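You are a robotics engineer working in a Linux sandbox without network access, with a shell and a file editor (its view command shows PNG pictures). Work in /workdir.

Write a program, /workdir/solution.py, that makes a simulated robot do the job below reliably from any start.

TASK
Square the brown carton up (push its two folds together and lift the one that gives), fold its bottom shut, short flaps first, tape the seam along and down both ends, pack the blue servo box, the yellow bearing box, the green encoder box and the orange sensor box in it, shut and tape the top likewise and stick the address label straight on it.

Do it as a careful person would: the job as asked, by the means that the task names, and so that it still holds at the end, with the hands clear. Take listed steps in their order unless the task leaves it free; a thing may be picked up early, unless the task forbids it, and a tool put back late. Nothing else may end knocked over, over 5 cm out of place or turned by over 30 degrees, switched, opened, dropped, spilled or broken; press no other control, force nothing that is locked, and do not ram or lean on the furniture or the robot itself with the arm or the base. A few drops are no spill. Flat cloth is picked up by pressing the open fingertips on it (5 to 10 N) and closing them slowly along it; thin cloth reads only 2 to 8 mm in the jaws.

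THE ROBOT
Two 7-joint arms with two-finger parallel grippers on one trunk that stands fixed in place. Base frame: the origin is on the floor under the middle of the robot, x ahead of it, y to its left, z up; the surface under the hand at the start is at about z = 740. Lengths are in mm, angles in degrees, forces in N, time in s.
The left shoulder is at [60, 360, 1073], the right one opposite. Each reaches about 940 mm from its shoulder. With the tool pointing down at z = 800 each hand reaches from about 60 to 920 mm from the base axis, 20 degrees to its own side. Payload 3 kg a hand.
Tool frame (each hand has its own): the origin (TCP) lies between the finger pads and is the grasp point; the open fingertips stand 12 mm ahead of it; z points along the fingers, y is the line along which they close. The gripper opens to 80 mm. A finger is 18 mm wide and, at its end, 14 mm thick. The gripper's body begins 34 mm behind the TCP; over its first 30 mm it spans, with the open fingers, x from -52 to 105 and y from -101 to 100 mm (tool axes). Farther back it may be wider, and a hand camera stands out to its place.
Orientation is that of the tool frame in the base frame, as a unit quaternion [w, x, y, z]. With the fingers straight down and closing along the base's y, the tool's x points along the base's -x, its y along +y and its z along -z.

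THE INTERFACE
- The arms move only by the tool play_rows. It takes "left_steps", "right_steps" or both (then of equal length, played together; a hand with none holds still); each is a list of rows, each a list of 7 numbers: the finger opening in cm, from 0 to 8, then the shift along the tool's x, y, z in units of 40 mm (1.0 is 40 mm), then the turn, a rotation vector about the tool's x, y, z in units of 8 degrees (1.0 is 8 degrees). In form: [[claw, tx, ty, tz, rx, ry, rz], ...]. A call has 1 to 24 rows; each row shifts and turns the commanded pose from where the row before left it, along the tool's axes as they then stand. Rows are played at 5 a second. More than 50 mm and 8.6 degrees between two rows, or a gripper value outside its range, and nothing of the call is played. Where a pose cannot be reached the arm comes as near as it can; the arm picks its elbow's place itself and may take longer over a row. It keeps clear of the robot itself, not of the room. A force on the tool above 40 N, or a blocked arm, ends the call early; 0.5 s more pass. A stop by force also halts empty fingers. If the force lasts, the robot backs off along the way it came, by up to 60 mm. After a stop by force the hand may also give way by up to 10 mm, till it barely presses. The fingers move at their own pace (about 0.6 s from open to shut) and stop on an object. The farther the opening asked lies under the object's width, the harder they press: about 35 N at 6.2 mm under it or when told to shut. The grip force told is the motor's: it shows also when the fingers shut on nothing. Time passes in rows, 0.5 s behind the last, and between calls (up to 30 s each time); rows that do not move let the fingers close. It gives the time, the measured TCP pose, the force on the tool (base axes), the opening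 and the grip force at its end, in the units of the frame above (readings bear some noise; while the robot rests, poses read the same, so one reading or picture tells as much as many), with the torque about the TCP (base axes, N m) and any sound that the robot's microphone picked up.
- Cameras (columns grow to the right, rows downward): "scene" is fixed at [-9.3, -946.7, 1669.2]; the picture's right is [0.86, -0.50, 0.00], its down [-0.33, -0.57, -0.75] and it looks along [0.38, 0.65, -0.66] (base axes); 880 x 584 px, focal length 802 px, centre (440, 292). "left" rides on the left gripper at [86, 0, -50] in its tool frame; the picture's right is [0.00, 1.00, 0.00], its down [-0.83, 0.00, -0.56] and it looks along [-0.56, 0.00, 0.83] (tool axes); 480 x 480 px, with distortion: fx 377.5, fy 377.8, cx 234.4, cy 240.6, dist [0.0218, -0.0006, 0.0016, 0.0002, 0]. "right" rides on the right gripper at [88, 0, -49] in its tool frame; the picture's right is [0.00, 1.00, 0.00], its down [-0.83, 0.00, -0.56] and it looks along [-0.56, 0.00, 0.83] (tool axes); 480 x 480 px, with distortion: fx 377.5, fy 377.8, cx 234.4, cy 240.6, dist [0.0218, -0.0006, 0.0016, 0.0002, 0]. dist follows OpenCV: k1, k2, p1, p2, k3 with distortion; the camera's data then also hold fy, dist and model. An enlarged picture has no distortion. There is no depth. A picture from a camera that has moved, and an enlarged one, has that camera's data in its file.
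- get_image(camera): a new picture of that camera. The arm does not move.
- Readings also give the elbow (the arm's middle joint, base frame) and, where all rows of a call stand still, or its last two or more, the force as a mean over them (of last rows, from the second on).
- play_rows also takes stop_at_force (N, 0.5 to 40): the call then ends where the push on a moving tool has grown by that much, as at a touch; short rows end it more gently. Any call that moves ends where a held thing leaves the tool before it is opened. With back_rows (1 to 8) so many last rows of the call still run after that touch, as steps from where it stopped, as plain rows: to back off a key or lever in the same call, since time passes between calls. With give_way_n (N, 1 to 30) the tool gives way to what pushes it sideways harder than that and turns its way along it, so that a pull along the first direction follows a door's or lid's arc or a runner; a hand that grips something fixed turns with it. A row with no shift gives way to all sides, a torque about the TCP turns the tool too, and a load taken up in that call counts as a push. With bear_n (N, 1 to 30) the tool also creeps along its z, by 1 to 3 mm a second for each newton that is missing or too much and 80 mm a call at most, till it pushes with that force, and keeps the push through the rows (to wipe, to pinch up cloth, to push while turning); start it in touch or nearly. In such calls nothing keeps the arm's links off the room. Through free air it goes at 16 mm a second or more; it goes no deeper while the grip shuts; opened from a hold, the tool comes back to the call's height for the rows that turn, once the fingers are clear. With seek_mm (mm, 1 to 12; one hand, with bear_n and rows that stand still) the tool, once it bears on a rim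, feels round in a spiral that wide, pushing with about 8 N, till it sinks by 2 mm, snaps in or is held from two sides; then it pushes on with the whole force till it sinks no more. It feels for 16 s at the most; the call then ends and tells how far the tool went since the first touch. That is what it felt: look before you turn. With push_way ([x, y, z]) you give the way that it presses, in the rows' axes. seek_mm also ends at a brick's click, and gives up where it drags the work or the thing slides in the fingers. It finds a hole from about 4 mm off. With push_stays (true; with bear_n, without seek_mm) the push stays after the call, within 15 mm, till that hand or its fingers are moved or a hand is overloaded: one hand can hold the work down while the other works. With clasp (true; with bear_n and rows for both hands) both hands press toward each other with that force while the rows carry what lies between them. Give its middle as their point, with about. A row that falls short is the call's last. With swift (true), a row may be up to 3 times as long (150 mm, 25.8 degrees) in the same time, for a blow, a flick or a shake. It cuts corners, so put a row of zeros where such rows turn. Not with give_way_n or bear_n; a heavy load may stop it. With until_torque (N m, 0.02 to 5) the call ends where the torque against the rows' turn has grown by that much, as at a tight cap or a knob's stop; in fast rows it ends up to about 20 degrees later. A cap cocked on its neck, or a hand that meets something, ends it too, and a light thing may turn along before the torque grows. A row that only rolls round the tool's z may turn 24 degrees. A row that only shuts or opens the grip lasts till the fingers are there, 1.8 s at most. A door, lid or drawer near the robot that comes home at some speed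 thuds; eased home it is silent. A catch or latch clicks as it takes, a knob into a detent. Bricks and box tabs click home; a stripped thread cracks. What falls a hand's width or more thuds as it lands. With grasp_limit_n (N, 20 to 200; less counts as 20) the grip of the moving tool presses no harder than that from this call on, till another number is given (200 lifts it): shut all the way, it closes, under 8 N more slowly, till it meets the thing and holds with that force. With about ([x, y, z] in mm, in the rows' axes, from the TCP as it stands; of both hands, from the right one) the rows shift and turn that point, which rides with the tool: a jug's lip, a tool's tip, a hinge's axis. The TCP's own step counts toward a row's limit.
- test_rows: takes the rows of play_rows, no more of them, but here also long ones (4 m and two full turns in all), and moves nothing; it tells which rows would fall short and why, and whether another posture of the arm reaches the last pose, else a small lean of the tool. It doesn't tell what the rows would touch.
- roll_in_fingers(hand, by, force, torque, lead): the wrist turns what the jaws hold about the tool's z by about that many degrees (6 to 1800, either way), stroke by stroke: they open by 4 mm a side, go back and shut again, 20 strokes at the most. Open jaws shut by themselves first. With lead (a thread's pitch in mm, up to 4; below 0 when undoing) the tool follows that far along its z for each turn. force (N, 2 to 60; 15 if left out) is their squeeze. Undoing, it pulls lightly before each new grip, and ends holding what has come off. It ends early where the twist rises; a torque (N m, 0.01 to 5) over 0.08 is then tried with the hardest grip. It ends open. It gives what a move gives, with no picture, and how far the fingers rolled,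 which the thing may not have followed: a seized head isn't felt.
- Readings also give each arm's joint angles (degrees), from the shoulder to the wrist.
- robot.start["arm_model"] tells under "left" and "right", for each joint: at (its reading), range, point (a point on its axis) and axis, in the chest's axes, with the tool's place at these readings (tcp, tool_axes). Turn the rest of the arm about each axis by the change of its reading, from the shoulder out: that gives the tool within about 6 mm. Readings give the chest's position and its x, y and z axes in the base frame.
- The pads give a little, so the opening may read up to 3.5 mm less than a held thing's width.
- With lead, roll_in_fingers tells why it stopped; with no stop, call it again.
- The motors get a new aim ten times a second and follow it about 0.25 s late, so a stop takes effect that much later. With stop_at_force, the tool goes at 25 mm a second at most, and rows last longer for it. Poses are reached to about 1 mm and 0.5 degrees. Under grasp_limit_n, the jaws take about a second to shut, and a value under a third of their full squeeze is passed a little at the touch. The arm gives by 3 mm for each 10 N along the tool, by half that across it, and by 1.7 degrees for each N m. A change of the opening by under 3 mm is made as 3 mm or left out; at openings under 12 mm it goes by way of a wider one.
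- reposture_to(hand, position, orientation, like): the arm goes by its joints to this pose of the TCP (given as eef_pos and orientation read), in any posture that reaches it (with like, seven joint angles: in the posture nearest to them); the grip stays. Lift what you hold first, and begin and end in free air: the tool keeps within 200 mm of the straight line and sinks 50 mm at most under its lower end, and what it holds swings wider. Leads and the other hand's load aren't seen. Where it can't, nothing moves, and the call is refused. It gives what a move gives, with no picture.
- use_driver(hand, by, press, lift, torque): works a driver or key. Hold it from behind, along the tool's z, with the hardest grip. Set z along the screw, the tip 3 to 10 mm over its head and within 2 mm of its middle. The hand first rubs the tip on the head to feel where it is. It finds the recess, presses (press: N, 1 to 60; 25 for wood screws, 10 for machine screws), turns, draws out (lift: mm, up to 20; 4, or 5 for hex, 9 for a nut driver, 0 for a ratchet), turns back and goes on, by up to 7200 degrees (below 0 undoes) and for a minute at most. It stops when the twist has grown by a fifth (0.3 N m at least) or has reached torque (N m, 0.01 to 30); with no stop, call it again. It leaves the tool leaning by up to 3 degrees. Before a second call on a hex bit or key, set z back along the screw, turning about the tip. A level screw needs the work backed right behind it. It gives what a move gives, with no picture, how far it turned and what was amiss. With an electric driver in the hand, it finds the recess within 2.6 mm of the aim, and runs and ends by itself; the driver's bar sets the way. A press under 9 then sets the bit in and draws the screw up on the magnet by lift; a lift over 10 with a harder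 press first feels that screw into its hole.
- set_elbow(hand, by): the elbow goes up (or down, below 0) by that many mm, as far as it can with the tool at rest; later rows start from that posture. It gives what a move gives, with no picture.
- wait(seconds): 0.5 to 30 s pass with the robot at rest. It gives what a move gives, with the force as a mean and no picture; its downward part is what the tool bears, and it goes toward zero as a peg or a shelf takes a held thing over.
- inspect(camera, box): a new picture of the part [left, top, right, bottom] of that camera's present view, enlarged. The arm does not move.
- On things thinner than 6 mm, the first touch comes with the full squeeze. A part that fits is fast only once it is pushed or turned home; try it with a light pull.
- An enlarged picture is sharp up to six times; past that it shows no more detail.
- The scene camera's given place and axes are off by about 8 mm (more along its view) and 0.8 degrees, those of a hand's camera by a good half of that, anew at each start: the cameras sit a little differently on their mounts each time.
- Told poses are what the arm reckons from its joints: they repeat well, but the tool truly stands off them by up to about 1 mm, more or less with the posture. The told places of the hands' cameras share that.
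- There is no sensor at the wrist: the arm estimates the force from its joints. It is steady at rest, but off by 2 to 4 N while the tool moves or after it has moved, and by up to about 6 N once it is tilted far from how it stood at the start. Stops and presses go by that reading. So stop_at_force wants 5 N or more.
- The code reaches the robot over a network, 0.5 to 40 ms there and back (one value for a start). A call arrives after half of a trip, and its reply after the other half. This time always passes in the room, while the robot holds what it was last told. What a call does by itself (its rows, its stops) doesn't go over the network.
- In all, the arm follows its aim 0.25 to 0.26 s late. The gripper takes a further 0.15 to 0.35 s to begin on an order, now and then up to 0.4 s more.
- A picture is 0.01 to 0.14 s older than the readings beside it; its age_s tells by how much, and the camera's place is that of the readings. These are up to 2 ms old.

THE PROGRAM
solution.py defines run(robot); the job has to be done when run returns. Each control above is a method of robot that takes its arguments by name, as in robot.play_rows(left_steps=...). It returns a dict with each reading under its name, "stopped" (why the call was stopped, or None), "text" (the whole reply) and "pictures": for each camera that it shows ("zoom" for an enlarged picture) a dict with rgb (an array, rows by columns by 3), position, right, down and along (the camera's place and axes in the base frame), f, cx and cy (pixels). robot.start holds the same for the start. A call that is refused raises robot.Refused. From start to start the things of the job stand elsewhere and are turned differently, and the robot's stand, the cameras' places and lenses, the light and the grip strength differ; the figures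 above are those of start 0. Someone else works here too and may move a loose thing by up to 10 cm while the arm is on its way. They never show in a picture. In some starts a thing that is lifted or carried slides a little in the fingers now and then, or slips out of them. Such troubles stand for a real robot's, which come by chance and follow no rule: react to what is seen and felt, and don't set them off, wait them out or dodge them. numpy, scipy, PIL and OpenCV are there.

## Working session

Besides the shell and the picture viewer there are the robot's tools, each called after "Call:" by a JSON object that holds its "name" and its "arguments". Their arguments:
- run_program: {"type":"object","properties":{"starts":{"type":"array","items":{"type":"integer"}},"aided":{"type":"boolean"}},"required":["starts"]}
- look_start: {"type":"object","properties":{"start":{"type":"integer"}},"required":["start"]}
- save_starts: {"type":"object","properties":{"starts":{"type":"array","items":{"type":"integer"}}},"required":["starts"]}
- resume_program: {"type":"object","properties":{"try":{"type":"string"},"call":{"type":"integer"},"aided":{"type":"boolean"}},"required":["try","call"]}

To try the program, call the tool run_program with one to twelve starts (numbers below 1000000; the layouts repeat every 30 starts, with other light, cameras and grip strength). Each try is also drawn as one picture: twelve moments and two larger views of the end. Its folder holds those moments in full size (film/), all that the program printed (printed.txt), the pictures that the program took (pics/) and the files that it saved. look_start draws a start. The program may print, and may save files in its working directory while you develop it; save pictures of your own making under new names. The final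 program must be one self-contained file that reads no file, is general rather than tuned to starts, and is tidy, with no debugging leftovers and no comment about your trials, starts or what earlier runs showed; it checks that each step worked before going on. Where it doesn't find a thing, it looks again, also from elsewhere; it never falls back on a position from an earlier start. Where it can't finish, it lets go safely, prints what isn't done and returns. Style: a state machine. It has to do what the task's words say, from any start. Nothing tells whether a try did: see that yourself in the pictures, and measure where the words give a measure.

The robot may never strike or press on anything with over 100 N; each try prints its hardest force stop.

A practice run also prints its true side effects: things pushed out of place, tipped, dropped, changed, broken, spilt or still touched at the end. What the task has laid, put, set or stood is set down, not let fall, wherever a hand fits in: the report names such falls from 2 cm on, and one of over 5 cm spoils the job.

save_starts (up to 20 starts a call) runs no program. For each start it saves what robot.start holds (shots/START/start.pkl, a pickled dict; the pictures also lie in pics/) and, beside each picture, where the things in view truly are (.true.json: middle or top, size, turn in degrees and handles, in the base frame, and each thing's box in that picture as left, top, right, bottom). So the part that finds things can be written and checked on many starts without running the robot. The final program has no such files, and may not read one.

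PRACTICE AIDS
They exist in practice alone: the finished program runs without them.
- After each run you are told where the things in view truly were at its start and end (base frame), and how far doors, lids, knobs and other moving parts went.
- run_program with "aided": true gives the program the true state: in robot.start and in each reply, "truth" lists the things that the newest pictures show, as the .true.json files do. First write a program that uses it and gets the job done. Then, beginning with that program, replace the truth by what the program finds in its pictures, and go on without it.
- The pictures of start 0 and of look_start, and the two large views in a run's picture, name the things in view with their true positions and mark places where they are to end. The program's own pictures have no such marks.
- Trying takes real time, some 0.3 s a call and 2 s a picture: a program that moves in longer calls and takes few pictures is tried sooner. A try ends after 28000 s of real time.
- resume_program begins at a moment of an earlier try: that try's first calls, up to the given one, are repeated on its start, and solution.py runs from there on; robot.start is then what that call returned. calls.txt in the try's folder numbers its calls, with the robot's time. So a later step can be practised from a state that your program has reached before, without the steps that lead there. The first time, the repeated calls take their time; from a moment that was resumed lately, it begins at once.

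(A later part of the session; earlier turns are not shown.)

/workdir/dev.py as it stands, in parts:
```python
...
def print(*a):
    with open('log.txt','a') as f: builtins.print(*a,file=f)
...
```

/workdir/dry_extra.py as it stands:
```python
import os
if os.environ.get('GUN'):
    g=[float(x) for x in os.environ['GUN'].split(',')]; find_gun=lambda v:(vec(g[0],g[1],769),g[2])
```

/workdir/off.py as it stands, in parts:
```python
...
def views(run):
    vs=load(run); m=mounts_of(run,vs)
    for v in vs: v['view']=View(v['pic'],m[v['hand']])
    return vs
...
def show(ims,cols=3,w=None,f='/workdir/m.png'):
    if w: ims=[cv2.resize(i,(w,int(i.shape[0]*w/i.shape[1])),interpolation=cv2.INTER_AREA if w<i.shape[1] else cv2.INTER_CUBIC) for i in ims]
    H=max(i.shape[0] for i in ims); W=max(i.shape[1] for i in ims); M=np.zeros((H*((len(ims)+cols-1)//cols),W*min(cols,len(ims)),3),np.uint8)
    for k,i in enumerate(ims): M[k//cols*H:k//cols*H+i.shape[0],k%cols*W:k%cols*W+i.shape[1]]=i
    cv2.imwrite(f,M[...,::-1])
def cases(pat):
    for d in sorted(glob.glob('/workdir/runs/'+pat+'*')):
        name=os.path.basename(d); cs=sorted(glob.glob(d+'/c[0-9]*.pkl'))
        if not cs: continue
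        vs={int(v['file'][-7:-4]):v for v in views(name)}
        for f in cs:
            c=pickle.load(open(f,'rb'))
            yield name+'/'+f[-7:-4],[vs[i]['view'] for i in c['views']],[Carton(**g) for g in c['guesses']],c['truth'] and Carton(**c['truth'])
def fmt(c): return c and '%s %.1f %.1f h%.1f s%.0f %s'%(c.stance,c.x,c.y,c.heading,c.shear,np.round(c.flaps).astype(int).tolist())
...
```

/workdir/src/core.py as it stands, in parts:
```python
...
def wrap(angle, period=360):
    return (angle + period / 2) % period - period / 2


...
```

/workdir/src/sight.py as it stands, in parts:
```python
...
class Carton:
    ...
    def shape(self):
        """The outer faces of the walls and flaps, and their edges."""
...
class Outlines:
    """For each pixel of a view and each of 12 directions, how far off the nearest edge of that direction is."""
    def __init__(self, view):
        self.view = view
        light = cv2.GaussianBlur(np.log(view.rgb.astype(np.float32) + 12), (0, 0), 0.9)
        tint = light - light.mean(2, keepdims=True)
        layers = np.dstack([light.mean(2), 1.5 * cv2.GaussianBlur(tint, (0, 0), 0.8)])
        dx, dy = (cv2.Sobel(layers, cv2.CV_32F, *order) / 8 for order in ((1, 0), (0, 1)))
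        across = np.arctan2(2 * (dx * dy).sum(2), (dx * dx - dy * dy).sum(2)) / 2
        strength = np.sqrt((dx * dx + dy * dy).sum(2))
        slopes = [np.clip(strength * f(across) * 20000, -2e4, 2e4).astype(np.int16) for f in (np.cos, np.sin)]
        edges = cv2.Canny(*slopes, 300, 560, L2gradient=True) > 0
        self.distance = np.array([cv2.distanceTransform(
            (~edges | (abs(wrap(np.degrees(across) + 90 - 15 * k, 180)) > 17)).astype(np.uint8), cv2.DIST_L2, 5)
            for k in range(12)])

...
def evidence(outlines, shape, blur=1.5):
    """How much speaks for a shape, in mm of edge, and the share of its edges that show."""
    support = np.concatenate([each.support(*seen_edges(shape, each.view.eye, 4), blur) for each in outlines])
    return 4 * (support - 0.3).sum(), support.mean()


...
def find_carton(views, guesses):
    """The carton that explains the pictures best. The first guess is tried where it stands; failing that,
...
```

```bash
cd /workdir && sed -i 's/view.rgb.astype(np.float32) + 12/view.rgb.astype(np.float32) + 30/' src/sight.py && cat > ec.py <<'EOF'
from off import *
from multiprocessing import Pool
def one(c):
    name,vs,gs,t=c
    t0=time.time(); s=find_carton(vs,gs); dt=time.time()-t0
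    O=[Outlines(v) for v in vs]
    sh=evidence(O,s.shape())[1] if s else 0; st=evidence(O,t.shape())[1] if t else 0
    if s and t: e='d %5.1f %5.1f h %5.1f s %3.0f f %s'%(s.x-t.x,s.y-t.y,wrap(s.heading-t.heading),s.shear-t.shear,np.round(np.array(s.flaps)-t.flaps).astype(int).tolist())
    else: e='---'
    return '%s %-50s %s sh %.2f (true %.2f) %.1fs %s'%(name,fmt(t),e,sh,st,dt,'' if s and t and s.stance==t.stance else fmt(s))
if __name__=='__main__':
    cs=list(cases(sys.argv[1]))
    with Pool(2) as p:
        for l in p.imap(one,cs): print(l,flush=True)
EOF
OMP_NUM_THREADS=1 python3 ec.py 057
```

```text
057_start4/010 lying 385.3 -197.6 h-102.1 s2 [0, 0, 0, 0]         d   0.2   1.6 h  -0.0 s   0 f [0, 0, 0, 0] sh 0.69 (true 0.67) 2.0s 
057_start4/012 lying 436.9 -209.0 h-91.8 s2 [0, 0, 0, 0]          d   0.1  -1.0 h  -0.1 s   0 f [0, 0, 0, 0] sh 0.70 (true 0.69) 0.4s 
057_start4/014 lying 434.4 -260.7 h-91.7 s92 [0, 0, 0, 0]         d   0.6   0.7 h  -0.5 s   0 f [0, 0, 0, 0] sh 0.72 (true 0.65) 0.5s 
057_start4/016 bottom up 440.5 -213.0 h89.7 s90 [0, 0, 0, 0]      d   0.1   0.0 h  -0.3 s   0 f [1, 0, 0, 0] sh 0.68 (true 0.66) 2.0s 
057_start4/018 bottom up 440.5 -212.5 h89.7 s90 [84, 85, 0, 0]    d  -0.4  -0.1 h  -0.6 s   0 f [2, 1, 0, 0] sh 0.63 (true 0.60) 1.9s 
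057_start4/020 bottom up 458.0 -178.5 h32.1 s90 [84, 85, 0, 0]    d   0.4  -0.1 h   0.0 s   0 f [2, 2, 2, 0] sh 0.68 (true 0.65) 1.9s 
057_start4/022 bottom up 458.0 -179.5 h31.6 s90 [88, 88, 51, 52]  d  -0.9  -0.9 h   0.8 s   0 f [-2, 0, 1, 0] sh 0.64 (true 0.63) 2.0s 
057_start4/029 bottom up 459.0 -178.5 h32.1 s90 [90, 90, 90, 90]  d   0.5  -0.3 h   0.5 s   0 f [-3, -5, -14, -14] sh 0.55 (true 0.49) 2.0s 
057_start4/031 on end 429.0 -205.0 h0.0 s90 [0, 0, 0, 0]          d   0.1  -0.4 h  -0.2 s   0 f [0, 0, 0, 0] sh 0.69 (true 0.68) 0.4s 
057_start4/033 upright 440.5 -205.0 h-0.5 s90 [1, 0, 0, 0]        d  -2.0   0.7 h   0.5 s   0 f [-1, 2, 2, 0] sh 0.64 (true 0.59) 2.0s 
057_start4/035 upright 440.5 -205.0 h-0.5 s90 [1, 0, -53, -53]    d  -1.5  -0.4 h   0.0 s   0 f [-1, 1, 1, 1] sh 0.65 (true 0.61) 2.1s 
057_start5/010 lying 450.1 -197.3 h-72.8 s2 [0, 0, 0, 0]          d   0.4   0.9 h  -0.1 s   0 f [0, 0, 0, 0] sh 0.67 (true 0.66) 1.9s 
057_start5/012 lying 443.4 -207.2 h-83.2 s2 [0, 0, 0, 0]          d   0.1  -0.2 h  -0.9 s   0 f [0, 0, 0, 0] sh 0.62 (true 0.67) 0.4s 
057_start5/014 lying 440.5 -209.0 h-87.1 s2 [0, 0, 0, 0]          d   1.0  -1.0 h   0.1 s   0 f [0, 0, 0, 0] sh 0.67 (true 0.66) 0.3s 
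057_start5/016 lying 442.4 -261.6 h-87.1 s92 [0, 0, 0, 0]         d   1.0   1.0 h   0.0 s   0 f [0, 0, 0, 0] sh 0.70 (true 0.64) 0.5s 
057_start5/018 bottom up 440.5 -213.5 h89.7 s90 [0, 0, 0, 0]      d   0.1   0.1 h  -0.5 s   0 f [1, 2, 0, 0] sh 0.65 (true 0.62) 1.9s 
057_start5/020 bottom up 440.5 -213.0 h89.7 s90 [84, 85, 0, 0]    d   0.4  -1.1 h  -0.4 s   0 f [1, 3, 0, 0] sh 0.60 (true 0.58) 2.0s 
057_start5/022 bottom up 457.5 -178.5 h32.2 s90 [84, 85, 0, 0]    d   2.0  -1.4 h   0.1 s   0 f [2, 1, 0, 3] sh 0.68 (true 0.61) 1.9s 
057_start5/024 bottom up 458.0 -179.5 h32.1 s90 [87, 87, 51, 52]  d   0.0   1.0 h   0.5 s   0 f [1, 1, 1, 0] sh 0.66 (true 0.61) 2.0s 
057_start5/031 bottom up 457.5 -179.0 h32.0 s90 [90, 90, 90, 90]  d   0.5   1.0 h   0.7 s   0 f [0, -4, -12, -14] sh 0.55 (true 0.47) 1.9s 
057_start5/033 on end 429.0 -205.0 h0.0 s90 [0, 0, 0, 0]          d   0.6   0.6 h   0.0 s   0 f [0, 0, 0, 0] sh 0.69 (true 0.65) 0.4s 
057_start5/035 upright 440.5 -205.5 h-0.3 s90 [1, 0, 0, 1]        d   2.0   2.0 h   0.6 s   0 f [3, 0, 2, -1] sh 0.63 (true 0.57) 2.0s 
057_start5/037 upright 440.0 -205.5 h-0.3 s90 [1, 0, -53, -53]    d   0.9  -0.6 h  -0.1 s   0 f [2, 0, 1, -1] sh 0.65 (true 0.60) 2.1s 
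057_start6/010 lying 378.9 -257.4 h-99.4 s2 [0, 0, 0, 0]          d  -1.4  -0.0 h   0.2 s   0 f [0, 0, 0, 0] sh 0.70 (true 0.66) 1.9s 
057_start6/012 lying 435.7 -213.0 h-93.2 s2 [0, 0, 0, 0]          d  -0.6   0.7 h  -0.1 s   0 f [0, 0, 0, 0] sh 0.66 (true 0.65) 0.3s 
057_start6/014 lying 435.7 -213.0 h-93.2 s2 [0, 0, 0, 0]          d  -0.4   1.1 h  -0.2 s   0 f [0, 0, 0, 0] sh 0.66 (true 0.64) 0.4s 
057_start6/016 lying 432.7 -264.8 h-93.4 s92 [0, 0, 0, 0]         d  -0.9  -0.7 h   0.1 s  -1 f [0, 0, 0, 0] sh 0.73 (true 0.64) 0.5s 
057_start6/018 bottom up 440.5 -212.0 h89.7 s90 [0, 0, 0, 0]      d  -0.1  -0.3 h  -0.9 s   0 f [1, 2, 1, 1] sh 0.63 (true 0.58) 1.9s 
057_start6/020 bottom up 440.0 -211.0 h90.0 s90 [84, 84, 0, 0]    d   1.5   1.6 h  -0.4 s   0 f [3, 2, 0, 2] sh 0.64 (true 0.54) 1.9s 
057_start6/022 bottom up 457.0 -178.5 h32.1 s90 [84, 84, 0, 0]    d   1.0   0.1 h  -0.2 s   0 f [2, 3, 2, 2] sh 0.67 (true 0.61) 1.9s 
057_start6/024 bottom up 457.0 -178.5 h32.1 s90 [88, 88, 51, 51]  d   0.0   0.0 h   0.1 s   0 f [0, 2, 1, 1] sh 0.64 (true 0.63) 2.0s 
057_start6/031 bottom up 457.5 -179.5 h32.2 s90 [90, 90, 90, 90]  d  -1.1   1.4 h  -0.2 s   0 f [-4, -4, -12, -14] sh 0.55 (true 0.47) 2.0s 
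057_start6/033 on end 430.0 -205.0 h0.0 s90 [0, 0, 0, 0]          d   0.4   0.4 h  -0.4 s   0 f [0, 0, 0, 0] sh 0.68 (true 0.66) 0.4s 
057_start6/035 upright 440.5 -204.5 h-0.3 s90 [0, 0, 0, 1]        d   1.4   2.2 h   0.5 s   0 f [3, 0, 4, -1] sh 0.65 (true 0.55) 2.2s 
057_start6/037 upright 440.0 -204.0 h0.0 s90 [0, 0, -53, -53]     d   0.5  -0.7 h  -0.4 s   0 f [2, 1, 1, -1] sh 0.65 (true 0.60) 2.2s 
057_start6/051 upright 440.0 -204.5 h-0.3 s90 [0, 0, -53, -53]    d   0.4  -0.6 h  -0.2 s   0 f [2, 1, 1, -1] sh 0.61 (true 0.55) 2.2s 
057_start6/053 upright 457.5 -177.0 h31.3 s90 [0, 0, -53, -52]    d   0.9  -0.5 h  -0.4 s   0 f [2, 2, 1, 0] sh 0.58 (true 0.56) 2.2s 
057_start6/055 upright 452.5 -180.5 h31.5 s90 [90, 0, -53, -52]   d   0.5  -0.1 h  -0.3 s   0 f [0, 1, 2, -2] sh 0.60 (true 0.57) 2.2s 
057_start6/057 upright 458.5 -176.5 h31.1 s90 [90, 88, -53, -52]  d   0.0  -0.5 h  -0.1 s   0 f [0, 0, 2, -2] sh 0.63 (true 0.62) 2.2s 
057_start6/059 upright 458.5 -176.5 h31.1 s90 [90, 88, 50, 50]    d   0.8  -1.1 h   0.5 s   0 f [-2, 0, 0, 3] sh 0.58 (true 0.52) 2.2s 
057_start6/066 upright 458.5 -177.0 h31.3 s90 [90, 90, 90, 90]    d   0.5   2.6 h  -0.7 s   0 f [0, 0, -12, 0] sh 0.48 (true 0.39) 9.3s 
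057_start7/010 lying 398.6 -242.2 h-96.8 s2 [0, 0, 0, 0]          d   1.0  -1.7 h  -0.2 s   0 f [0, 0, 0, 0] sh 0.71 (true 0.64) 1.9s 
057_start7/012 lying 436.9 -213.0 h-91.8 s2 [0, 0, 0, 0]          d   1.2  -2.0 h  -0.4 s   0 f [0, 0, 0, 0] sh 0.72 (true 0.67) 0.3s 
057_start7/014 lying 435.4 -266.5 h-91.7 s92 [0, 0, 0, 0]         d   1.5  -0.5 h  -0.4 s   0 f [0, 0, 0, 0] sh 0.72 (true 0.63) 0.5s 
057_start7/016 bottom up 440.5 -213.5 h89.7 s90 [0, 0, 0, 0]      d   1.0   0.1 h  -0.7 s   0 f [2, 0, 0, 0] sh 0.68 (true 0.64) 1.9s 
057_start7/018 bottom up 441.0 -212.0 h90.0 s90 [84, 85, 0, 0]    d   1.0   0.0 h  -1.1 s   0 f [3, 2, 0, 0] sh 0.63 (true 0.57) 1.9s 
057_start7/020 bottom up 458.0 -178.5 h32.1 s90 [84, 85, 0, 0]    d   1.1  -1.4 h  -0.5 s   0 f [2, 3, 1, 0] sh 0.69 (true 0.60) 1.9s 
057_start7/022 bottom up 458.5 -180.0 h32.0 s90 [88, 88, 51, 52]  d   0.5  -0.9 h  -0.3 s   0 f [0, 0, 1, 0] sh 0.64 (true 0.61) 2.0s 
057_start7/029 bottom up 458.0 -179.5 h32.1 s90 [90, 90, 90, 90]  d  -0.1  -1.1 h  -0.1 s   0 f [0, -4, -12, -14] sh 0.54 (true 0.46) 2.0s 
057_start7/031 on end 429.0 -205.0 h0.0 s90 [0, 0, 0, 0]          d   1.6  -1.1 h  -0.4 s   0 f [0, 0, 0, 0] sh 0.71 (true 0.59) 0.4s 
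057_start7/033 upright 440.5 -205.0 h-0.5 s90 [1, 0, 0, 1]        d   1.0  -2.1 h  -0.5 s   0 f [-1, 0, 0, 1] sh 0.65 (true 0.59) 2.0s 
057_start7/035 upright 440.0 -205.5 h-0.3 s90 [1, 0, -53, -53]    d   1.4  -1.9 h  -0.6 s   0 f [1, 0, 1, 1] sh 0.68 (true 0.57) 2.2s 
057_start8/010 lying 422.8 -213.1 h-83.9 s2 [0, 0, 0, 0]          d   1.1  -2.3 h  -0.2 s   0 f [0, 0, 0, 0] sh 0.67 (true 0.67) 0.4s 
057_start8/012 lying 438.1 -209.0 h-88.2 s2 [0, 0, 0, 0]          d   0.8  -0.2 h   0.0 s   0 f [0, 0, 0, 0] sh 0.68 (true 0.67) 0.4s 
057_start8/014 lying 439.6 -260.7 h-88.3 s92 [0, 0, 0, 0]         d  -0.0  -1.2 h  -0.3 s   1 f [0, 0, 0, 0] sh 0.66 (true 0.64) 0.5s 
057_start8/016 bottom up 440.0 -213.0 h90.0 s90 [0, 0, 0, 0]      d  -1.4  -1.1 h  -0.2 s   0 f [1, 2, 2, 0] sh 0.61 (true 0.52) 1.9s 
057_start8/018 bottom up 440.5 -212.0 h90.3 s90 [84, 85, 0, 0]    d   1.0  -1.0 h  -1.0 s   0 f [2, 2, 0, 1] sh 0.59 (true 0.53) 1.9s 
057_start8/020 bottom up 457.5 -178.5 h32.2 s90 [84, 85, 0, 0]    d   1.8  -0.6 h   0.0 s   0 f [3, 2, 2, 2] sh 0.67 (true 0.57) 1.8s 
057_start8/022 bottom up 457.5 -178.5 h32.2 s90 [88, 88, 51, 52]  d   1.0  -0.9 h  -0.0 s   0 f [0, 2, 1, 0] sh 0.63 (true 0.58) 2.0s 
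057_start8/029 bottom up 459.5 -178.5 h32.2 s90 [90, 90, 90, 90]  d   1.0   0.4 h   0.4 s   0 f [0, -4, -23, -14] sh 0.55 (true 0.47) 2.0s 
057_start8/031 on end 429.0 -205.0 h0.0 s90 [0, 0, 0, 0]          d   1.0  -1.5 h  -0.4 s   0 f [0, 0, 0, 0] sh 0.61 (true 0.55) 0.4s 
057_start8/033 upright 440.0 -205.0 h-0.5 s90 [0, 0, 0, 1]        d   2.6   1.3 h   0.4 s   0 f [3, 0, 1, -1] sh 0.63 (true 0.50) 2.0s 
057_start8/035 upright 440.0 -206.0 h-0.5 s90 [0, 0, -53, -53]    d   1.5  -1.5 h  -0.3 s   0 f [2, 0, 1, 3] sh 0.66 (true 0.57) 2.3s 
057_start9/010 lying 448.4 -200.1 h-85.0 s2 [0, 0, 0, 0]          d   0.6  -1.3 h   0.1 s   0 f [0, 0, 0, 0] sh 0.75 (true 0.72) 0.4s 
057_start9/012 lying 442.2 -208.0 h-88.6 s2 [0, 0, 0, 0]          d  -0.1  -1.6 h   0.2 s   0 f [0, 0, 0, 0] sh 0.73 (true 0.70) 0.4s 
057_start9/014 lying 442.8 -260.5 h-88.9 s92 [0, 0, 0, 0]         d  -0.2  -0.0 h   0.2 s   0 f [0, 0, 0, 0] sh 0.74 (true 0.74) 0.5s 
057_start9/016 bottom up 440.5 -213.0 h89.7 s90 [0, 0, 0, 0]      d   1.0   0.0 h  -0.3 s   0 f [0, 1, 0, 0] sh 0.69 (true 0.66) 1.9s 
057_start9/018 bottom up 440.5 -213.5 h89.7 s90 [84, 86, 0, 0]    d   0.6   0.5 h  -0.4 s   0 f [1, 1, 0, 0] sh 0.67 (true 0.64) 2.1s 
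057_start9/020 bottom up 458.0 -178.5 h31.6 s90 [84, 86, 0, 0]    d   1.1   0.1 h   0.2 s   0 f [2, 2, 0, 0] sh 0.71 (true 0.65) 1.9s 
057_start9/022 bottom up 458.5 -178.5 h31.5 s90 [87, 87, 51, 52]  d  -0.5  -0.4 h   0.4 s   0 f [0, 2, 0, 0] sh 0.66 (true 0.65) 2.0s 
057_start9/029 bottom up 460.5 -177.5 h32.2 s90 [90, 90, 90, 90]  d   0.9   0.0 h  -0.1 s   0 f [0, 0, -14, -14] sh 0.58 (true 0.50) 2.1s 
057_start9/031 on end 430.0 -205.0 h0.0 s90 [0, 0, 0, 0]          d   0.9  -0.4 h   0.2 s   0 f [0, 0, 0, 0] sh 0.69 (true 0.65) 0.4s 
057_start9/033 upright 441.0 -205.0 h0.0 s90 [0, 0, 0, 1]         d   0.5  -1.4 h  -0.0 s   0 f [2, 0, 2, 1] sh 0.65 (true 0.63) 2.6s 
057_start9/035 upright 441.0 -205.0 h0.0 s90 [0, 0, -53, -53]     d  -0.4  -0.6 h  -0.4 s   0 f [0, 0, 2, 1] sh 0.69 (true 0.66) 2.3s 
```

```bash
cd /workdir && python3 - <<'EOF'
from off import *
vs=views('057_start6')
for i,v in enumerate(vs): print(i+1,v['tag'],v['hand'],end=' | ')
ims=[]
for r,idx in (('057_start6',[25,26,27,28,29]),('057_start4',[23,26,27]),('057_start8',[23,26,27]),('057_start9',[23])):
    vs=views(r); ims+=[np.rot90(vs[i-1]['view'].rgb,2).copy() for i in idx]
show(ims,4,400)
EOF
```

```text
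1 calib left | 2 calib left | 3 calib left | 4 calib left | 5 calib right | 6 calib right | 7 calib right | 8 calib right | 9 slide_flat/bottom left | 10 slide_flat/bottom right | 11 slide_flat/bottom left | 12 slide_flat/bottom right | 13 square/bottom left | 14 square/bottom right | 15 square/bottom left | 16 square/bottom right | 17 stand_bottom_up/bottom left | 18 stand_bottom_up/bottom right | 19 fold_short_flaps/bottom left | 20 fold_short_flaps/bottom right | 21 steer/bottom left | 22 steer/bottom right | 23 fold_long_flaps/bottom left | 24 fold_long_flaps/bottom right | 25 tape/bottom right | 26 tape/bottom right | 27 tape/bottom right | 28 tape/bottom left | 29 tape/bottom right | 30 tape/bottom left | 31 tape/bottom right | 32 stand_upright/top left | 33 stand_upright/top right | 34 stand_upright/top left | 35 stand_upright/top right | 36 spread_long_flaps/top left | 37 spread_long_flaps/top right | 38 pack/top left | 39 pack/top left | 40 pack/top left | 41 pack/top right | 42 pack/top right | 43 pack/top right | 44 pack/top right | 45 pack/top right | 46 pack/top right | 47 pack/top left | 48 pack/top left | 49 pack/top left | 50 steer/top left | 51 steer/top right | 52 steer/top left | 53 steer/top right | 54 fold_short_flaps/top left | 55 fold_short_flaps/top right | 56 fold_short_flaps/top left | 57 fold_short_flaps/top right | 58 fold_long_flaps/top left | 59 fold_long_flaps/top right | 60 tape/top right | 61 tape/top right | 62 tape/top right | 63 tape/top left | 64 tape/top right | 65 tape/top left | 66 tape/top right | 67 label/top right | 68 label/top right | 69 label/top right | 70 label/top left | 71 label/top right | 
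```

View /workdir/m.png

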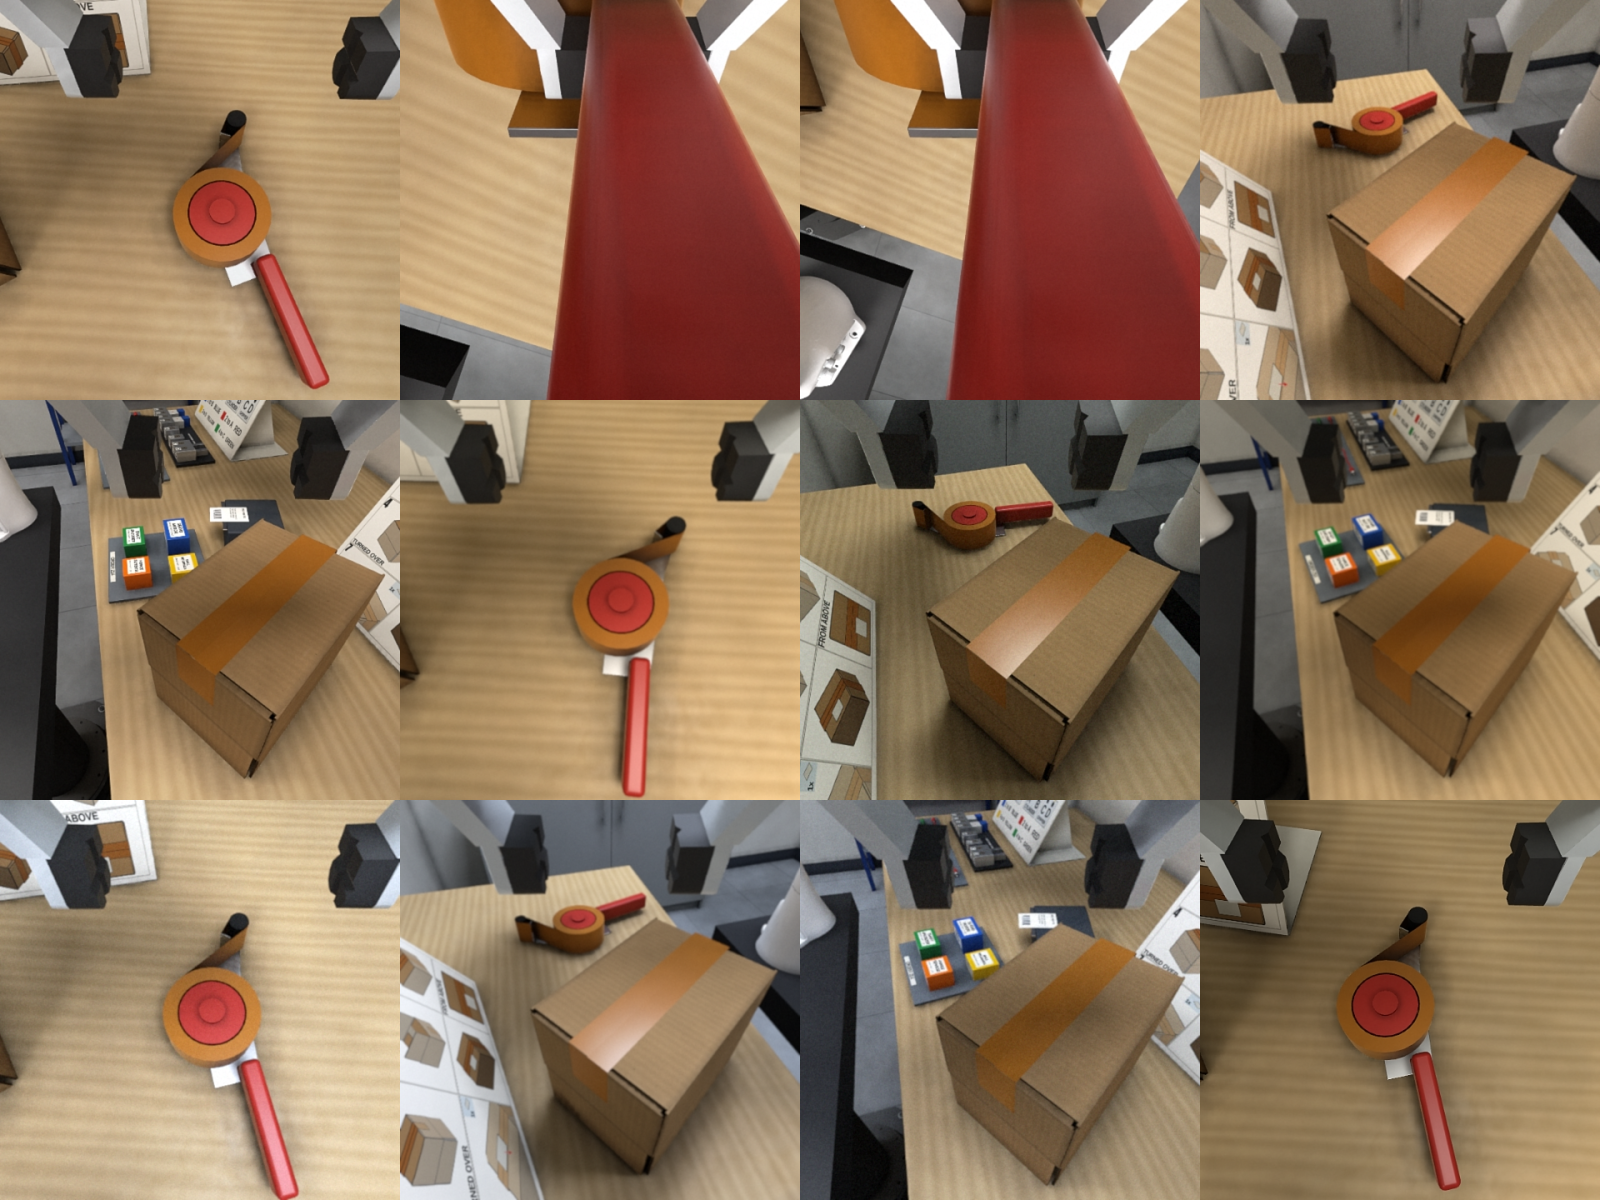

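```bash
cd /workdir && python3 - <<'EOF'
from off import *
ims=[]
for r,idx in (('057_start6',[38,39,40,41,42,43,45,46,48,49,63,64,67,68,69,70]),):
    vs=views(r); ims+=[np.rot90(vs[i-1]['view'].rgb,2).copy() for i in idx]
show(ims,4,400)
EOF
```

```text
(no output)
```

View /workdir/m.png

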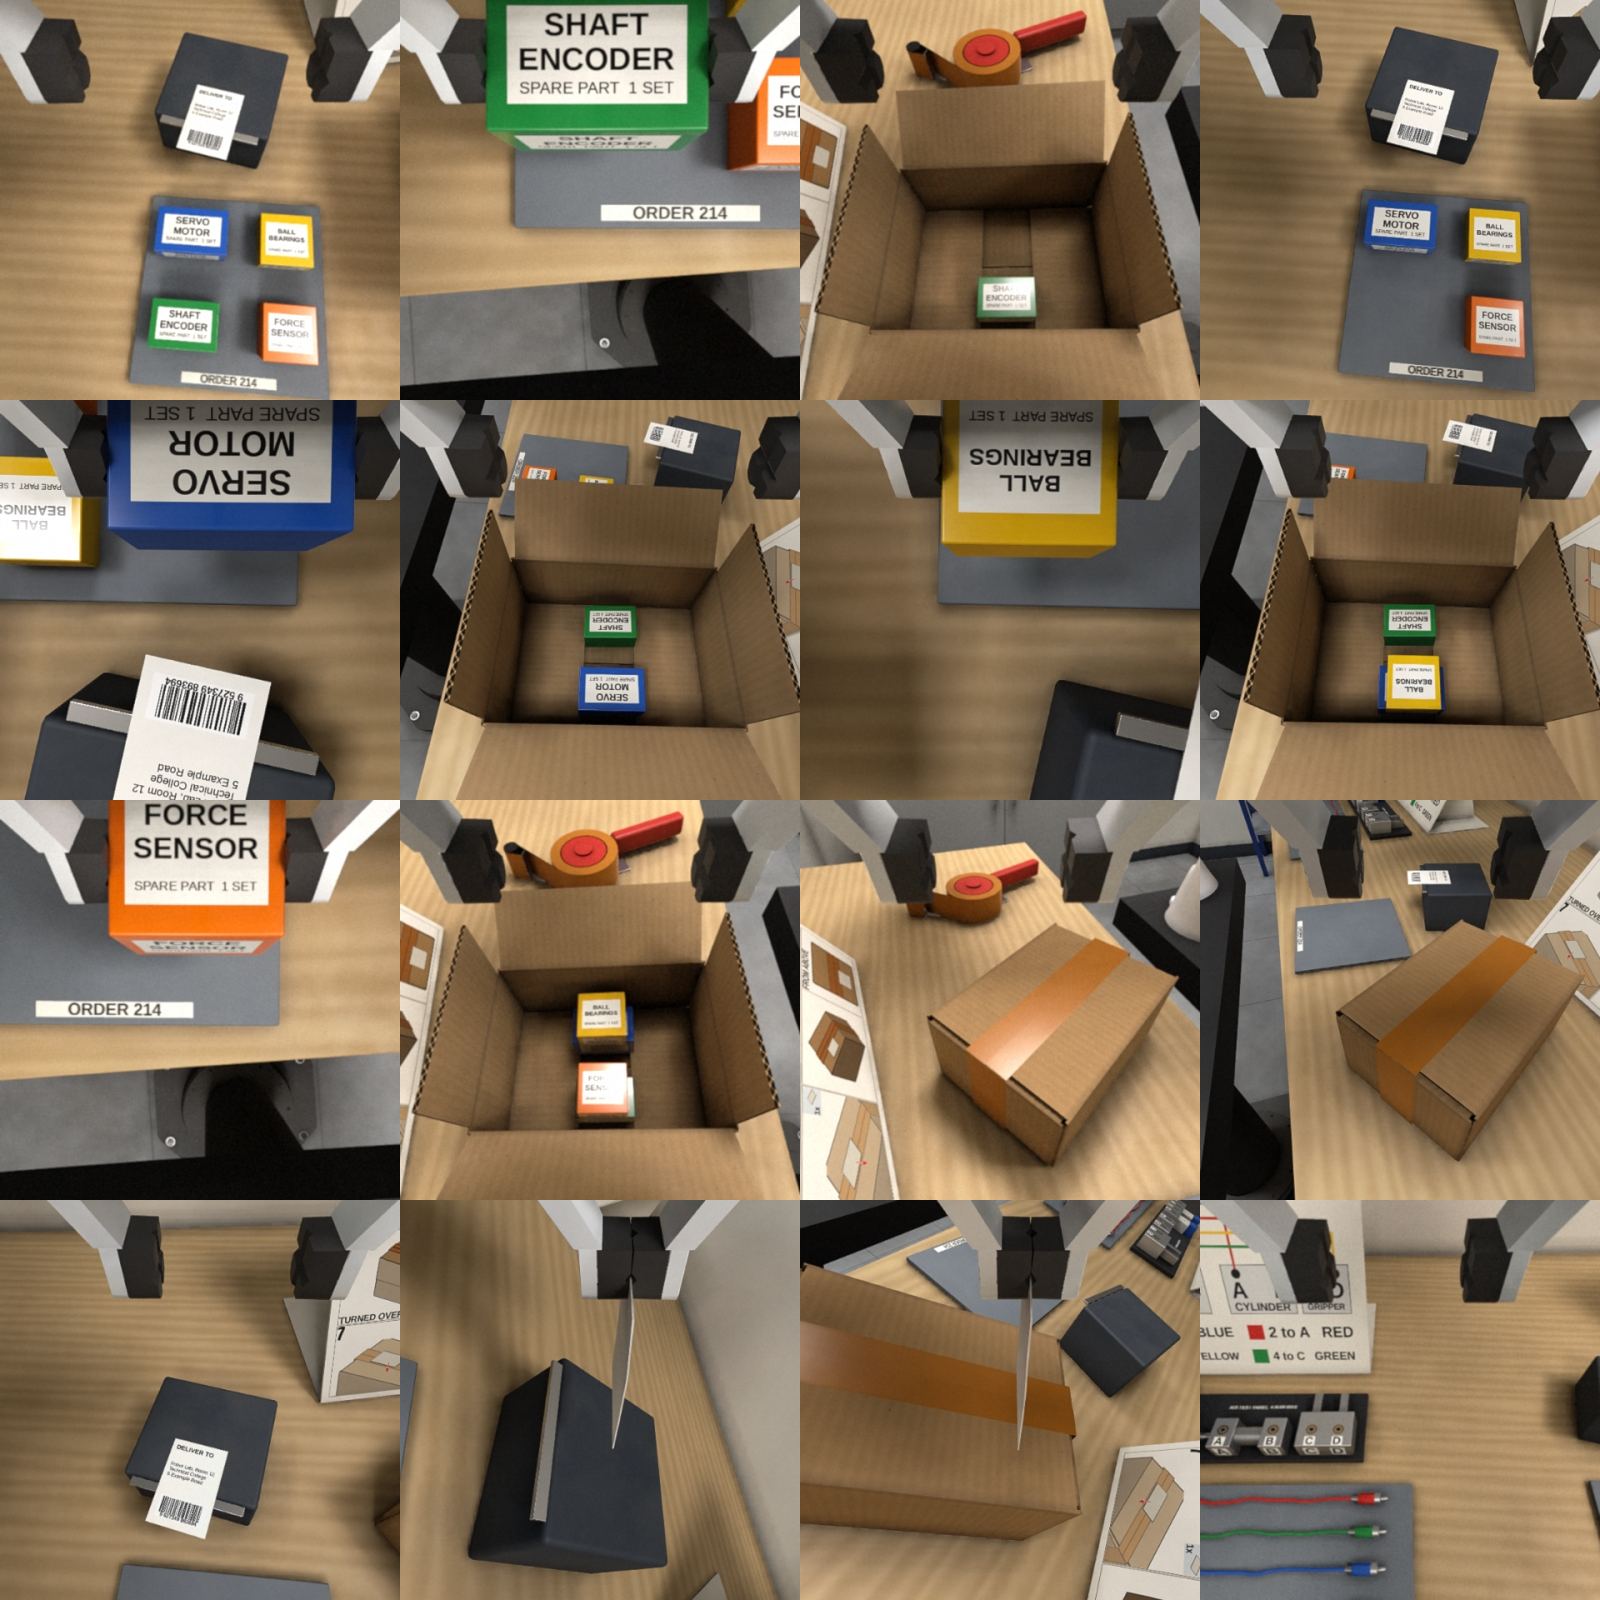

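```bash
cd /workdir && cat dry.py dryrun.py; sed -n 1,56p kin.py
```

```text
# offline stand-in for the robot: kinematics only
import kin, pickle, sys, numpy as np
from scipy.spatial.transform import Rotation as Rot
from kin import fk,LO,HI
PAR=dict(w=np.ones(7),scale=300,lim=0.0,pull=0.0,damp=1e-4,ref=None)
def step_ik(h,p,R,q):
    for k in range(12):
        p1,R1,P,A=fk(h,q); e=np.r_[(p-p1)/PAR['scale'],Rot.from_matrix(R@R1.T).as_rotvec()]
        if k and np.linalg.norm(e)<1e-4: break
        J=np.r_[np.cross(A,p1-P).T/PAR['scale'],A.T]; W=np.diag(1/PAR['w'])
        Ji=W@J.T@np.linalg.inv(J@W@J.T+PAR['damp']*np.eye(6)); dq=Ji@e
        if k==0:
            g=-((q-(LO+HI)/2)/((HI-LO)/2))**PAR.get('pow',1)*PAR['lim']-np.radians(q-(PAR['ref'] if PAR['ref'] is not None else kin.HOME[h]))*PAR['pull']
            dq+=(np.eye(7)-Ji@J)@g
        dq*=min(1,.3/np.abs(dq).max()); q=np.clip(q+np.degrees(dq),LO,HI)
    return q
def near_ik(h,p,R,like):
    best=None; rng=np.random.default_rng(0); like=np.array(like,float)
    for t in range(6):
        q=np.clip(like+(t>0)*rng.normal(0,1,7)*[20,20,20,10,80,30,60],LO+2,HI-2)
        for k in range(150):
            p1,R1,P,A=fk(h,q); e=np.r_[(p-p1)/300,Rot.from_matrix(R@R1.T).as_rotvec()]
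            J=np.r_[np.cross(A,p1-P).T/300,A.T]; Ji=J.T@np.linalg.inv(J@J.T+1e-4*np.eye(6))
            dq=Ji@e+(k<140)*(np.eye(7)-Ji@J)@np.radians(like-q)*.2; dq*=min(1,.3/np.abs(dq).max()); q=np.clip(q+np.degrees(dq),LO,HI)
            if np.abs(dq).max()<1e-4: break
        if np.linalg.norm(e)<5e-3 and (best is None or np.linalg.norm(q-like)<np.linalg.norm(best-like)-.5): best=q
        if t==0 and best is not None and np.linalg.norm(best-like)<60: break
    return best
class Dry:
    class Refused(Exception): pass
    def __init__(s,start=1):
        st=pickle.load(open(f'/workdir/shots/{start}/start.pkl','rb')); s.q={h:np.array(st[h+'_joint angles'],float) for h in('left','right')}
        s.cmd={h:fk(h,s.q[h])[:2] for h in s.q}; s.t=0; s.op={h:80 for h in s.q}; s.trace=[]; s.start=s.reply()
    def reply(s):
        r=dict(clock=s.t,stopped=None)
        for h in s.q:
            p,R=fk(h,s.q[h])[:2]; x,y,z,w=Rot.from_matrix(R).as_quat()
            r.update({h+'_eef_pos':p,h+'_orientation':[w,x,y,z],h+'_wrist_force':[0,0,0],h+'_wrist_torque':[0,0,0],h+'_opening':s.op[h],h+'_joint angles':s.q[h].copy()})
        return r
    def note(s): s.trace.append({h:s.q[h].copy() for h in s.q})
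    def play_rows(s,**k):
        rows={h:k[h+'_steps'] for h in s.q if h+'_steps' in k}
        for i in range(len(next(iter(rows.values())))):
            for h in rows:
                r=np.array(rows[h][i]); p,R=s.cmd[h]; s.op[h]=r[0]*10
                for f in (.5,1):
                    p2,R2=p+R@r[1:4]*40*f,R@Rot.from_rotvec(np.radians(r[4:]*8*f)).as_matrix(); s.q[h]=step_ik(h,p2,R2,s.q[h])
                s.cmd[h]=(p2,R2)
            s.t+=.2; s.note()
        s.t+=.5; return s.reply()
    def reposture_to(s,hand,position,orientation,like):
        w,x,y,z=orientation; p,R=np.array(position),Rot.from_quat([x,y,z,w]).as_matrix(); q=near_ik(hand,p,R,like)
        if q is None: raise s.Refused('no posture')
        q0=s.q[hand]; n=int(np.abs(q-q0).max()/8)+1
        for i in range(1,n+1): s.q[hand]=q0+(q-q0)*i/n; s.note()
        s.cmd[hand]=(p,R); s.t+=1+n*.15; return s.reply()
    def wait(s,seconds): s.t+=seconds; return s.reply()
    def set_elbow(s,hand,by):
        for k in range(200):
            q=s.q[hand]; p,R,P,A=fk(hand,q); J=np.r_[np.cross(A,p-P).T/300,A.T]; n=np.linalg.svd(J)[2][-1]
            c=max((step_ik(hand,*s.cmd[hand],q+n*d) for d in(-1,1)),key=lambda q:fk(hand,q)[2][3][2])
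            if fk(hand,c)[2][3][2]<P[3][2]+.02: break
            s.q[hand]=c; s.note()
        return s.reply()
import dry,sys,traceback,builtins
from dry import *
PAR['lim']=.005
np.set_printoptions(precision=0,suppress=True,linewidth=200)
exec(open('src/core.py').read()+open('src/sight.py').read()+open('src/job.py').read())
LEAF=[(733,-203,-94),(737,-201,-96),(721,-183,-98),(725,-206,-74),(743,-173,-73),(732,-191,-84),(735,-181,-80),(720,-189,-85),(756,-238,-101)]
def seg(a,b,n,r): return [np.r_[a+(b-a)*t,r] for t in np.linspace(0,1,n)]
def body(h,q,op):
    p,R,P,A=fk(h,q); T=lambda *v:p+R@vec(*v)
    arm=seg(P[1],P[3],5,62)+seg(P[3]-50*A[3],P[3]+50*A[3],2,60)+seg(P[3],P[5],7,55)+seg(P[5]-55*A[5],P[5]+55*A[5],3,52)+seg(T(0,0,-150),T(0,0,-245),3,48)
    hand=[x for z in(-54,-88) for x in seg(T(0,-80,z),T(0,80,z),7,21)]+seg(T(100,-8,-55),T(100,8,-55),2,19)+seg(T(-36,0,-72),T(-36,0,-82),2,17)
    fing=[x for s in(-1,1) for x in seg(T(0,s*(op/2+7),3),T(0,s*(op/2+12),-30),3,9)]
    return np.array(arm),np.array(hand),np.array(fing)
def gun(h,q):
    if h!='right' or not(STATE[0]=='tape' and robot.op[h]<5): return np.zeros((0,4))
    p,R=fk(h,q)[:2]; T=lambda *g:p+R@GUN_GRIP[1].T@(vec(*g)-GUN_GRIP[0])
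    return np.array(seg(T(-50,0,0),T(60,0,0),5,14)+[np.r_[T(130+37*cosd(a),26+37*sind(a),z),18] for a in range(0,360,45) for z in(-10,10)]+seg(T(235,-34,-13),T(235,-34,13),2,13))
def shoulder(h,q):
    G=gun(h,q)
    if not len(G): return 999
    p,R,P,A=fk(h,q); S=np.array(seg(P[1]-70*A[1],P[1]+70*A[1],7,60)+seg(P[1]-Z*250,P[1],6,62)+seg(P[1],P[3],5,62))
    return (np.linalg.norm(G[:,None,:3]-S[None,:,:3],axis=2)-G[:,None,3]-S[None,:,3]).min()
def boxd(S,c,R,half):
    d=np.abs((S[:,:3]-c)@R)-half; return (np.linalg.norm(np.maximum(d,0),axis=1)+np.minimum(d.max(1),0)-S[:,3]).min()
def leaf(S):
    out=[]
    for x,y,yaw in LEAF:
        u=way(yaw); w=np.cross(Z,u); e=Z*cosd(30)+w*sind(30); out.append(boxd(S,vec(x,y,740)-102*w+e*153,np.column_stack([u,e,np.cross(u,e)]),vec(210,153,1)))
    return min(out)
def cartond(S,c):
    if c.stance=='lying': return boxd(S,c.centre,rot(Z,c.heading),vec(110+80*abs(cosd(c.shear)),131,c.centre[2]-740))
    if c.stance=='on end': return boxd(S,c.centre+way(c.heading)*39,rot(Z,c.heading),vec(92,84,114))
    up=51+81*max(cosd(f) for f in c.flaps); lo=c.centre[2]-740
    return boxd(S,c.centre+Z*(up-lo)/2,rot(Z,c.heading),vec(114,84,(up+lo)/2))
robot=Dry(int(sys.argv[2]) if len(sys.argv)>2 else 1); job=Job(robot); ONLY=sys.argv[1].split(',') if len(sys.argv)>1 and sys.argv[1] else None
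job.carton=Carton('lying',400,-190,-110,2); STATE=['']
def report(hs,what,carton):
    tr=robot.trace[:]; robot.trace.clear()
    if ONLY and STATE[0] not in ONLY or not tr: return
    who=[f for f in traceback.extract_stack()[:-2] if f.name not in('go','both','shift','play','<lambda>','glide')][-1]
    for h in hs:
        o=[k for k in HANDS if k!=h][0]; m={}
        for t in tr[::2]+tr[-1:]:
            a,b,f=body(h,t[h],robot.op[h]); S=np.r_[a,b,f,gun(h,t[h])]; O=np.concatenate(body(o,t[o],robot.op[o])); AB=np.r_[a[5:],b]
            v=dict(butt=shoulder(h,t[h]),lim=np.minimum(t[h]-LO,HI-t[h]).min(),arms=(np.linalg.norm(S[:,None,:3]-O[None,:,:3],axis=2)-S[:,None,3]-O[None,:,3]).min(),leaf=leaf(S),gun=boxd(AB,vec(470,-515,769),np.eye(3),vec(150,75,29)),board=boxd(AB,vec(385,135,765),np.eye(3),vec(105,120,25)),feed=boxd(AB,vec(595,120,778),np.eye(3),vec(95,100,38)),table=(AB[:,2]-AB[:,3]).min()-740,carton=cartond(S,carton))
            for k in v: m[k]=min(m.get(k,1e9),v[k])
        e=np.linalg.norm(fk(h,robot.q[h])[0]-job.arms.aim[h][0]); q=robot.q[h]
        lim=dict(butt=60,lim=10,arms=60,leaf=20,gun=15,board=15,feed=15,table=15,carton=25)
        bad=' '.join('%s=%d'%(k,m[k]) for k in m if m[k]<lim[k] and (k!='carton' or what=='S' or who.name in('see_carton','look','park')))+(' ERR %.0f'%e if e>2 else '')+(' DRIFT' if abs(q[2])>62 else '')
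        if bad or ONLY: builtins.print('  %s:%d'%(who.name,who.lineno),what+h[0],job.arms.aim[h][0],'q',np.round(q).astype(int).tolist(),bad)
_p,_s=Arms.play,Arms.settle
def play(s,paths,*a,**k): r=_p(s,paths,*a,**k); report(paths,'',job.carton); return r
def settle(s,h,*a,**k): _s(s,h,*a,**k); report([h],'S',job.carton)
Arms.play,Arms.settle=play,settle
Job.view=lambda s,h:None
def enter(s,st):
    if st!=STATE[0]: builtins.print('==',st,'t=%d'%robot.t)
    STATE[0]=st
Job.enter=enter
mount_errors=lambda v:({h:np.zeros(6) for h in HANDS},999)
find_carton=lambda v,g:g[0]
find_gun=lambda v:(vec(345,-535,769),5)
SL=dict(blue=(-45,47),green=(-45,-37),orange=(49,-37),yellow=(49,48)); BY=-92
find_box=lambda v,n:Box(vec(385,135,749+BOX_SIZES[n][2]/2)+way(BY)*SL[n][0]+way(BY+90)*SL[n][1],BY,BOX_SIZES[n])
find_label=lambda v:(vec(555,110,815),0)
if __name__=='__main__':
    import os
    if os.path.exists('dry_extra.py'): exec(open('dry_extra.py').read())
    job.run(); print('t=%d'%robot.t)
import numpy as np, pickle
from scipy.spatial.transform import Rotation as Rot
M=pickle.load(open('/workdir/shots/0/start.pkl','rb'))['arm_model']
CH=np.array([0,0,1073.])
def rod(a,t):
    K=np.array([[0,-a[2],a[1]],[a[2],0,-a[0]],[-a[1],a[0],0]]); return np.eye(3)+np.sin(t)*K+(1-np.cos(t))*K@K
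def fk(h,q):
    m=M[h]; R=np.eye(3); t=np.zeros(3); P=[];A=[]
    for i in range(7):
        a=np.array(m['axis'][i]);a/=np.linalg.norm(a); p=np.array(m['point'][i])
        P.append(R@p+t+CH);A.append(R@a)
        Ri=rod(a,np.radians(q[i]-m['at'][i])); t=t+R@(p-Ri@p); R=R@Ri
    return R@np.array(m['tcp'])+t+CH, R@np.array(m['tool_axes']).T, np.array(P),np.array(A)
LO,HI=np.array(M['right']['range']).T
def ik(h,p,R,q,it=60,null=0.0,qref=None):
    q=np.array(q,float)
    for k in range(it):
        p1,R1,P,A=fk(h,q)
        e=np.r_[(p-p1)/300,Rot.from_matrix(R@R1.T).as_rotvec()]
        if np.linalg.norm(e)<1e-4 and (k>8 or not null): break
        J=np.r_[np.cross(A,p1-P).T/300,A.T]
        Ji=J.T@np.linalg.inv(J@J.T+1e-4*np.eye(6))
        dq=Ji@e
        if null:
            g=-((q-(LO+HI)/2)/((HI-LO)/2))**7
            if qref is not None: g+= -np.radians(q-qref)*.3
            dq+=(np.eye(7)-Ji@J)@g*null
        dq*=min(1,.3/np.abs(dq).max())
        q=np.clip(q+np.degrees(dq),LO,HI)
    p1,R1,P,A=fk(h,q)
    return q,np.linalg.norm(p-p1)+np.degrees(np.linalg.norm(Rot.from_matrix(R@R1.T).as_rotvec()))
HOME={'left':[12,-7,5,135,1,51,16],'right':[1,-7,3,129,0,58,4]}
def follow(h,poses,q=None,show=True,null=.05):
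    q=np.array(HOME[h] if q is None else q,float); out=[]
    for p,R in poses:
        p0,R0,_,_=fk(h,q); rv=Rot.from_matrix(R0.T@R).as_rotvec()
        n=int(max(1,np.linalg.norm(p-p0)/40,np.degrees(np.linalg.norm(rv))/8)); 
        for i in range(1,n+1): q,e=ik(h,p0+(p-p0)*i/n,R0@Rot.from_rotvec(rv*i/n).as_matrix(),q,null=null)
        P=fk(h,q)[2]
        if show: print(h[0],np.round(p).astype(int),'q',np.round(q).astype(int),'margin %d'%np.minimum(q-LO,HI-q).min(),'err %.1f'%e,'elbow',np.round(P[3]).astype(int),'wrist',np.round(P[5]).astype(int))
        out.append(q)
    return out
def branches(h,p,R,n=60,seed=0,top=6):
    """distinct well-centred postures for a pose"""
    rng=np.random.default_rng(seed); out=[]
    for i in range(n):
        q=np.array(HOME[h],float)+rng.normal(0,1,7)*[30,30,40,20,110,40,80]; q=np.clip(q,LO+5,HI-5)
        q,e=ik(h,p,R,q,it=80,null=.05,qref=np.r_[HOME[h][:4],q[4:]])
        q,e=ik(h,p,R,q,it=30)
        if e>.5 or abs(q[0])>90 or abs(q[2])>100: continue
        if any(np.abs(q-o).max()<35 for o in out): continue
        out.append(q)
    out.sort(key=lambda q:-np.minimum(q-LO,HI-q).min())
    for q in out[:top]:
        P=fk(h,q)[2]; print(h[0],'q',np.round(q).astype(int).tolist(),'margin %d'%np.minimum(q-LO,HI-q).min(),'elbow',np.round(P[3]).astype(int),'wrist',np.round(P[5]).astype(int))
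    return out
```

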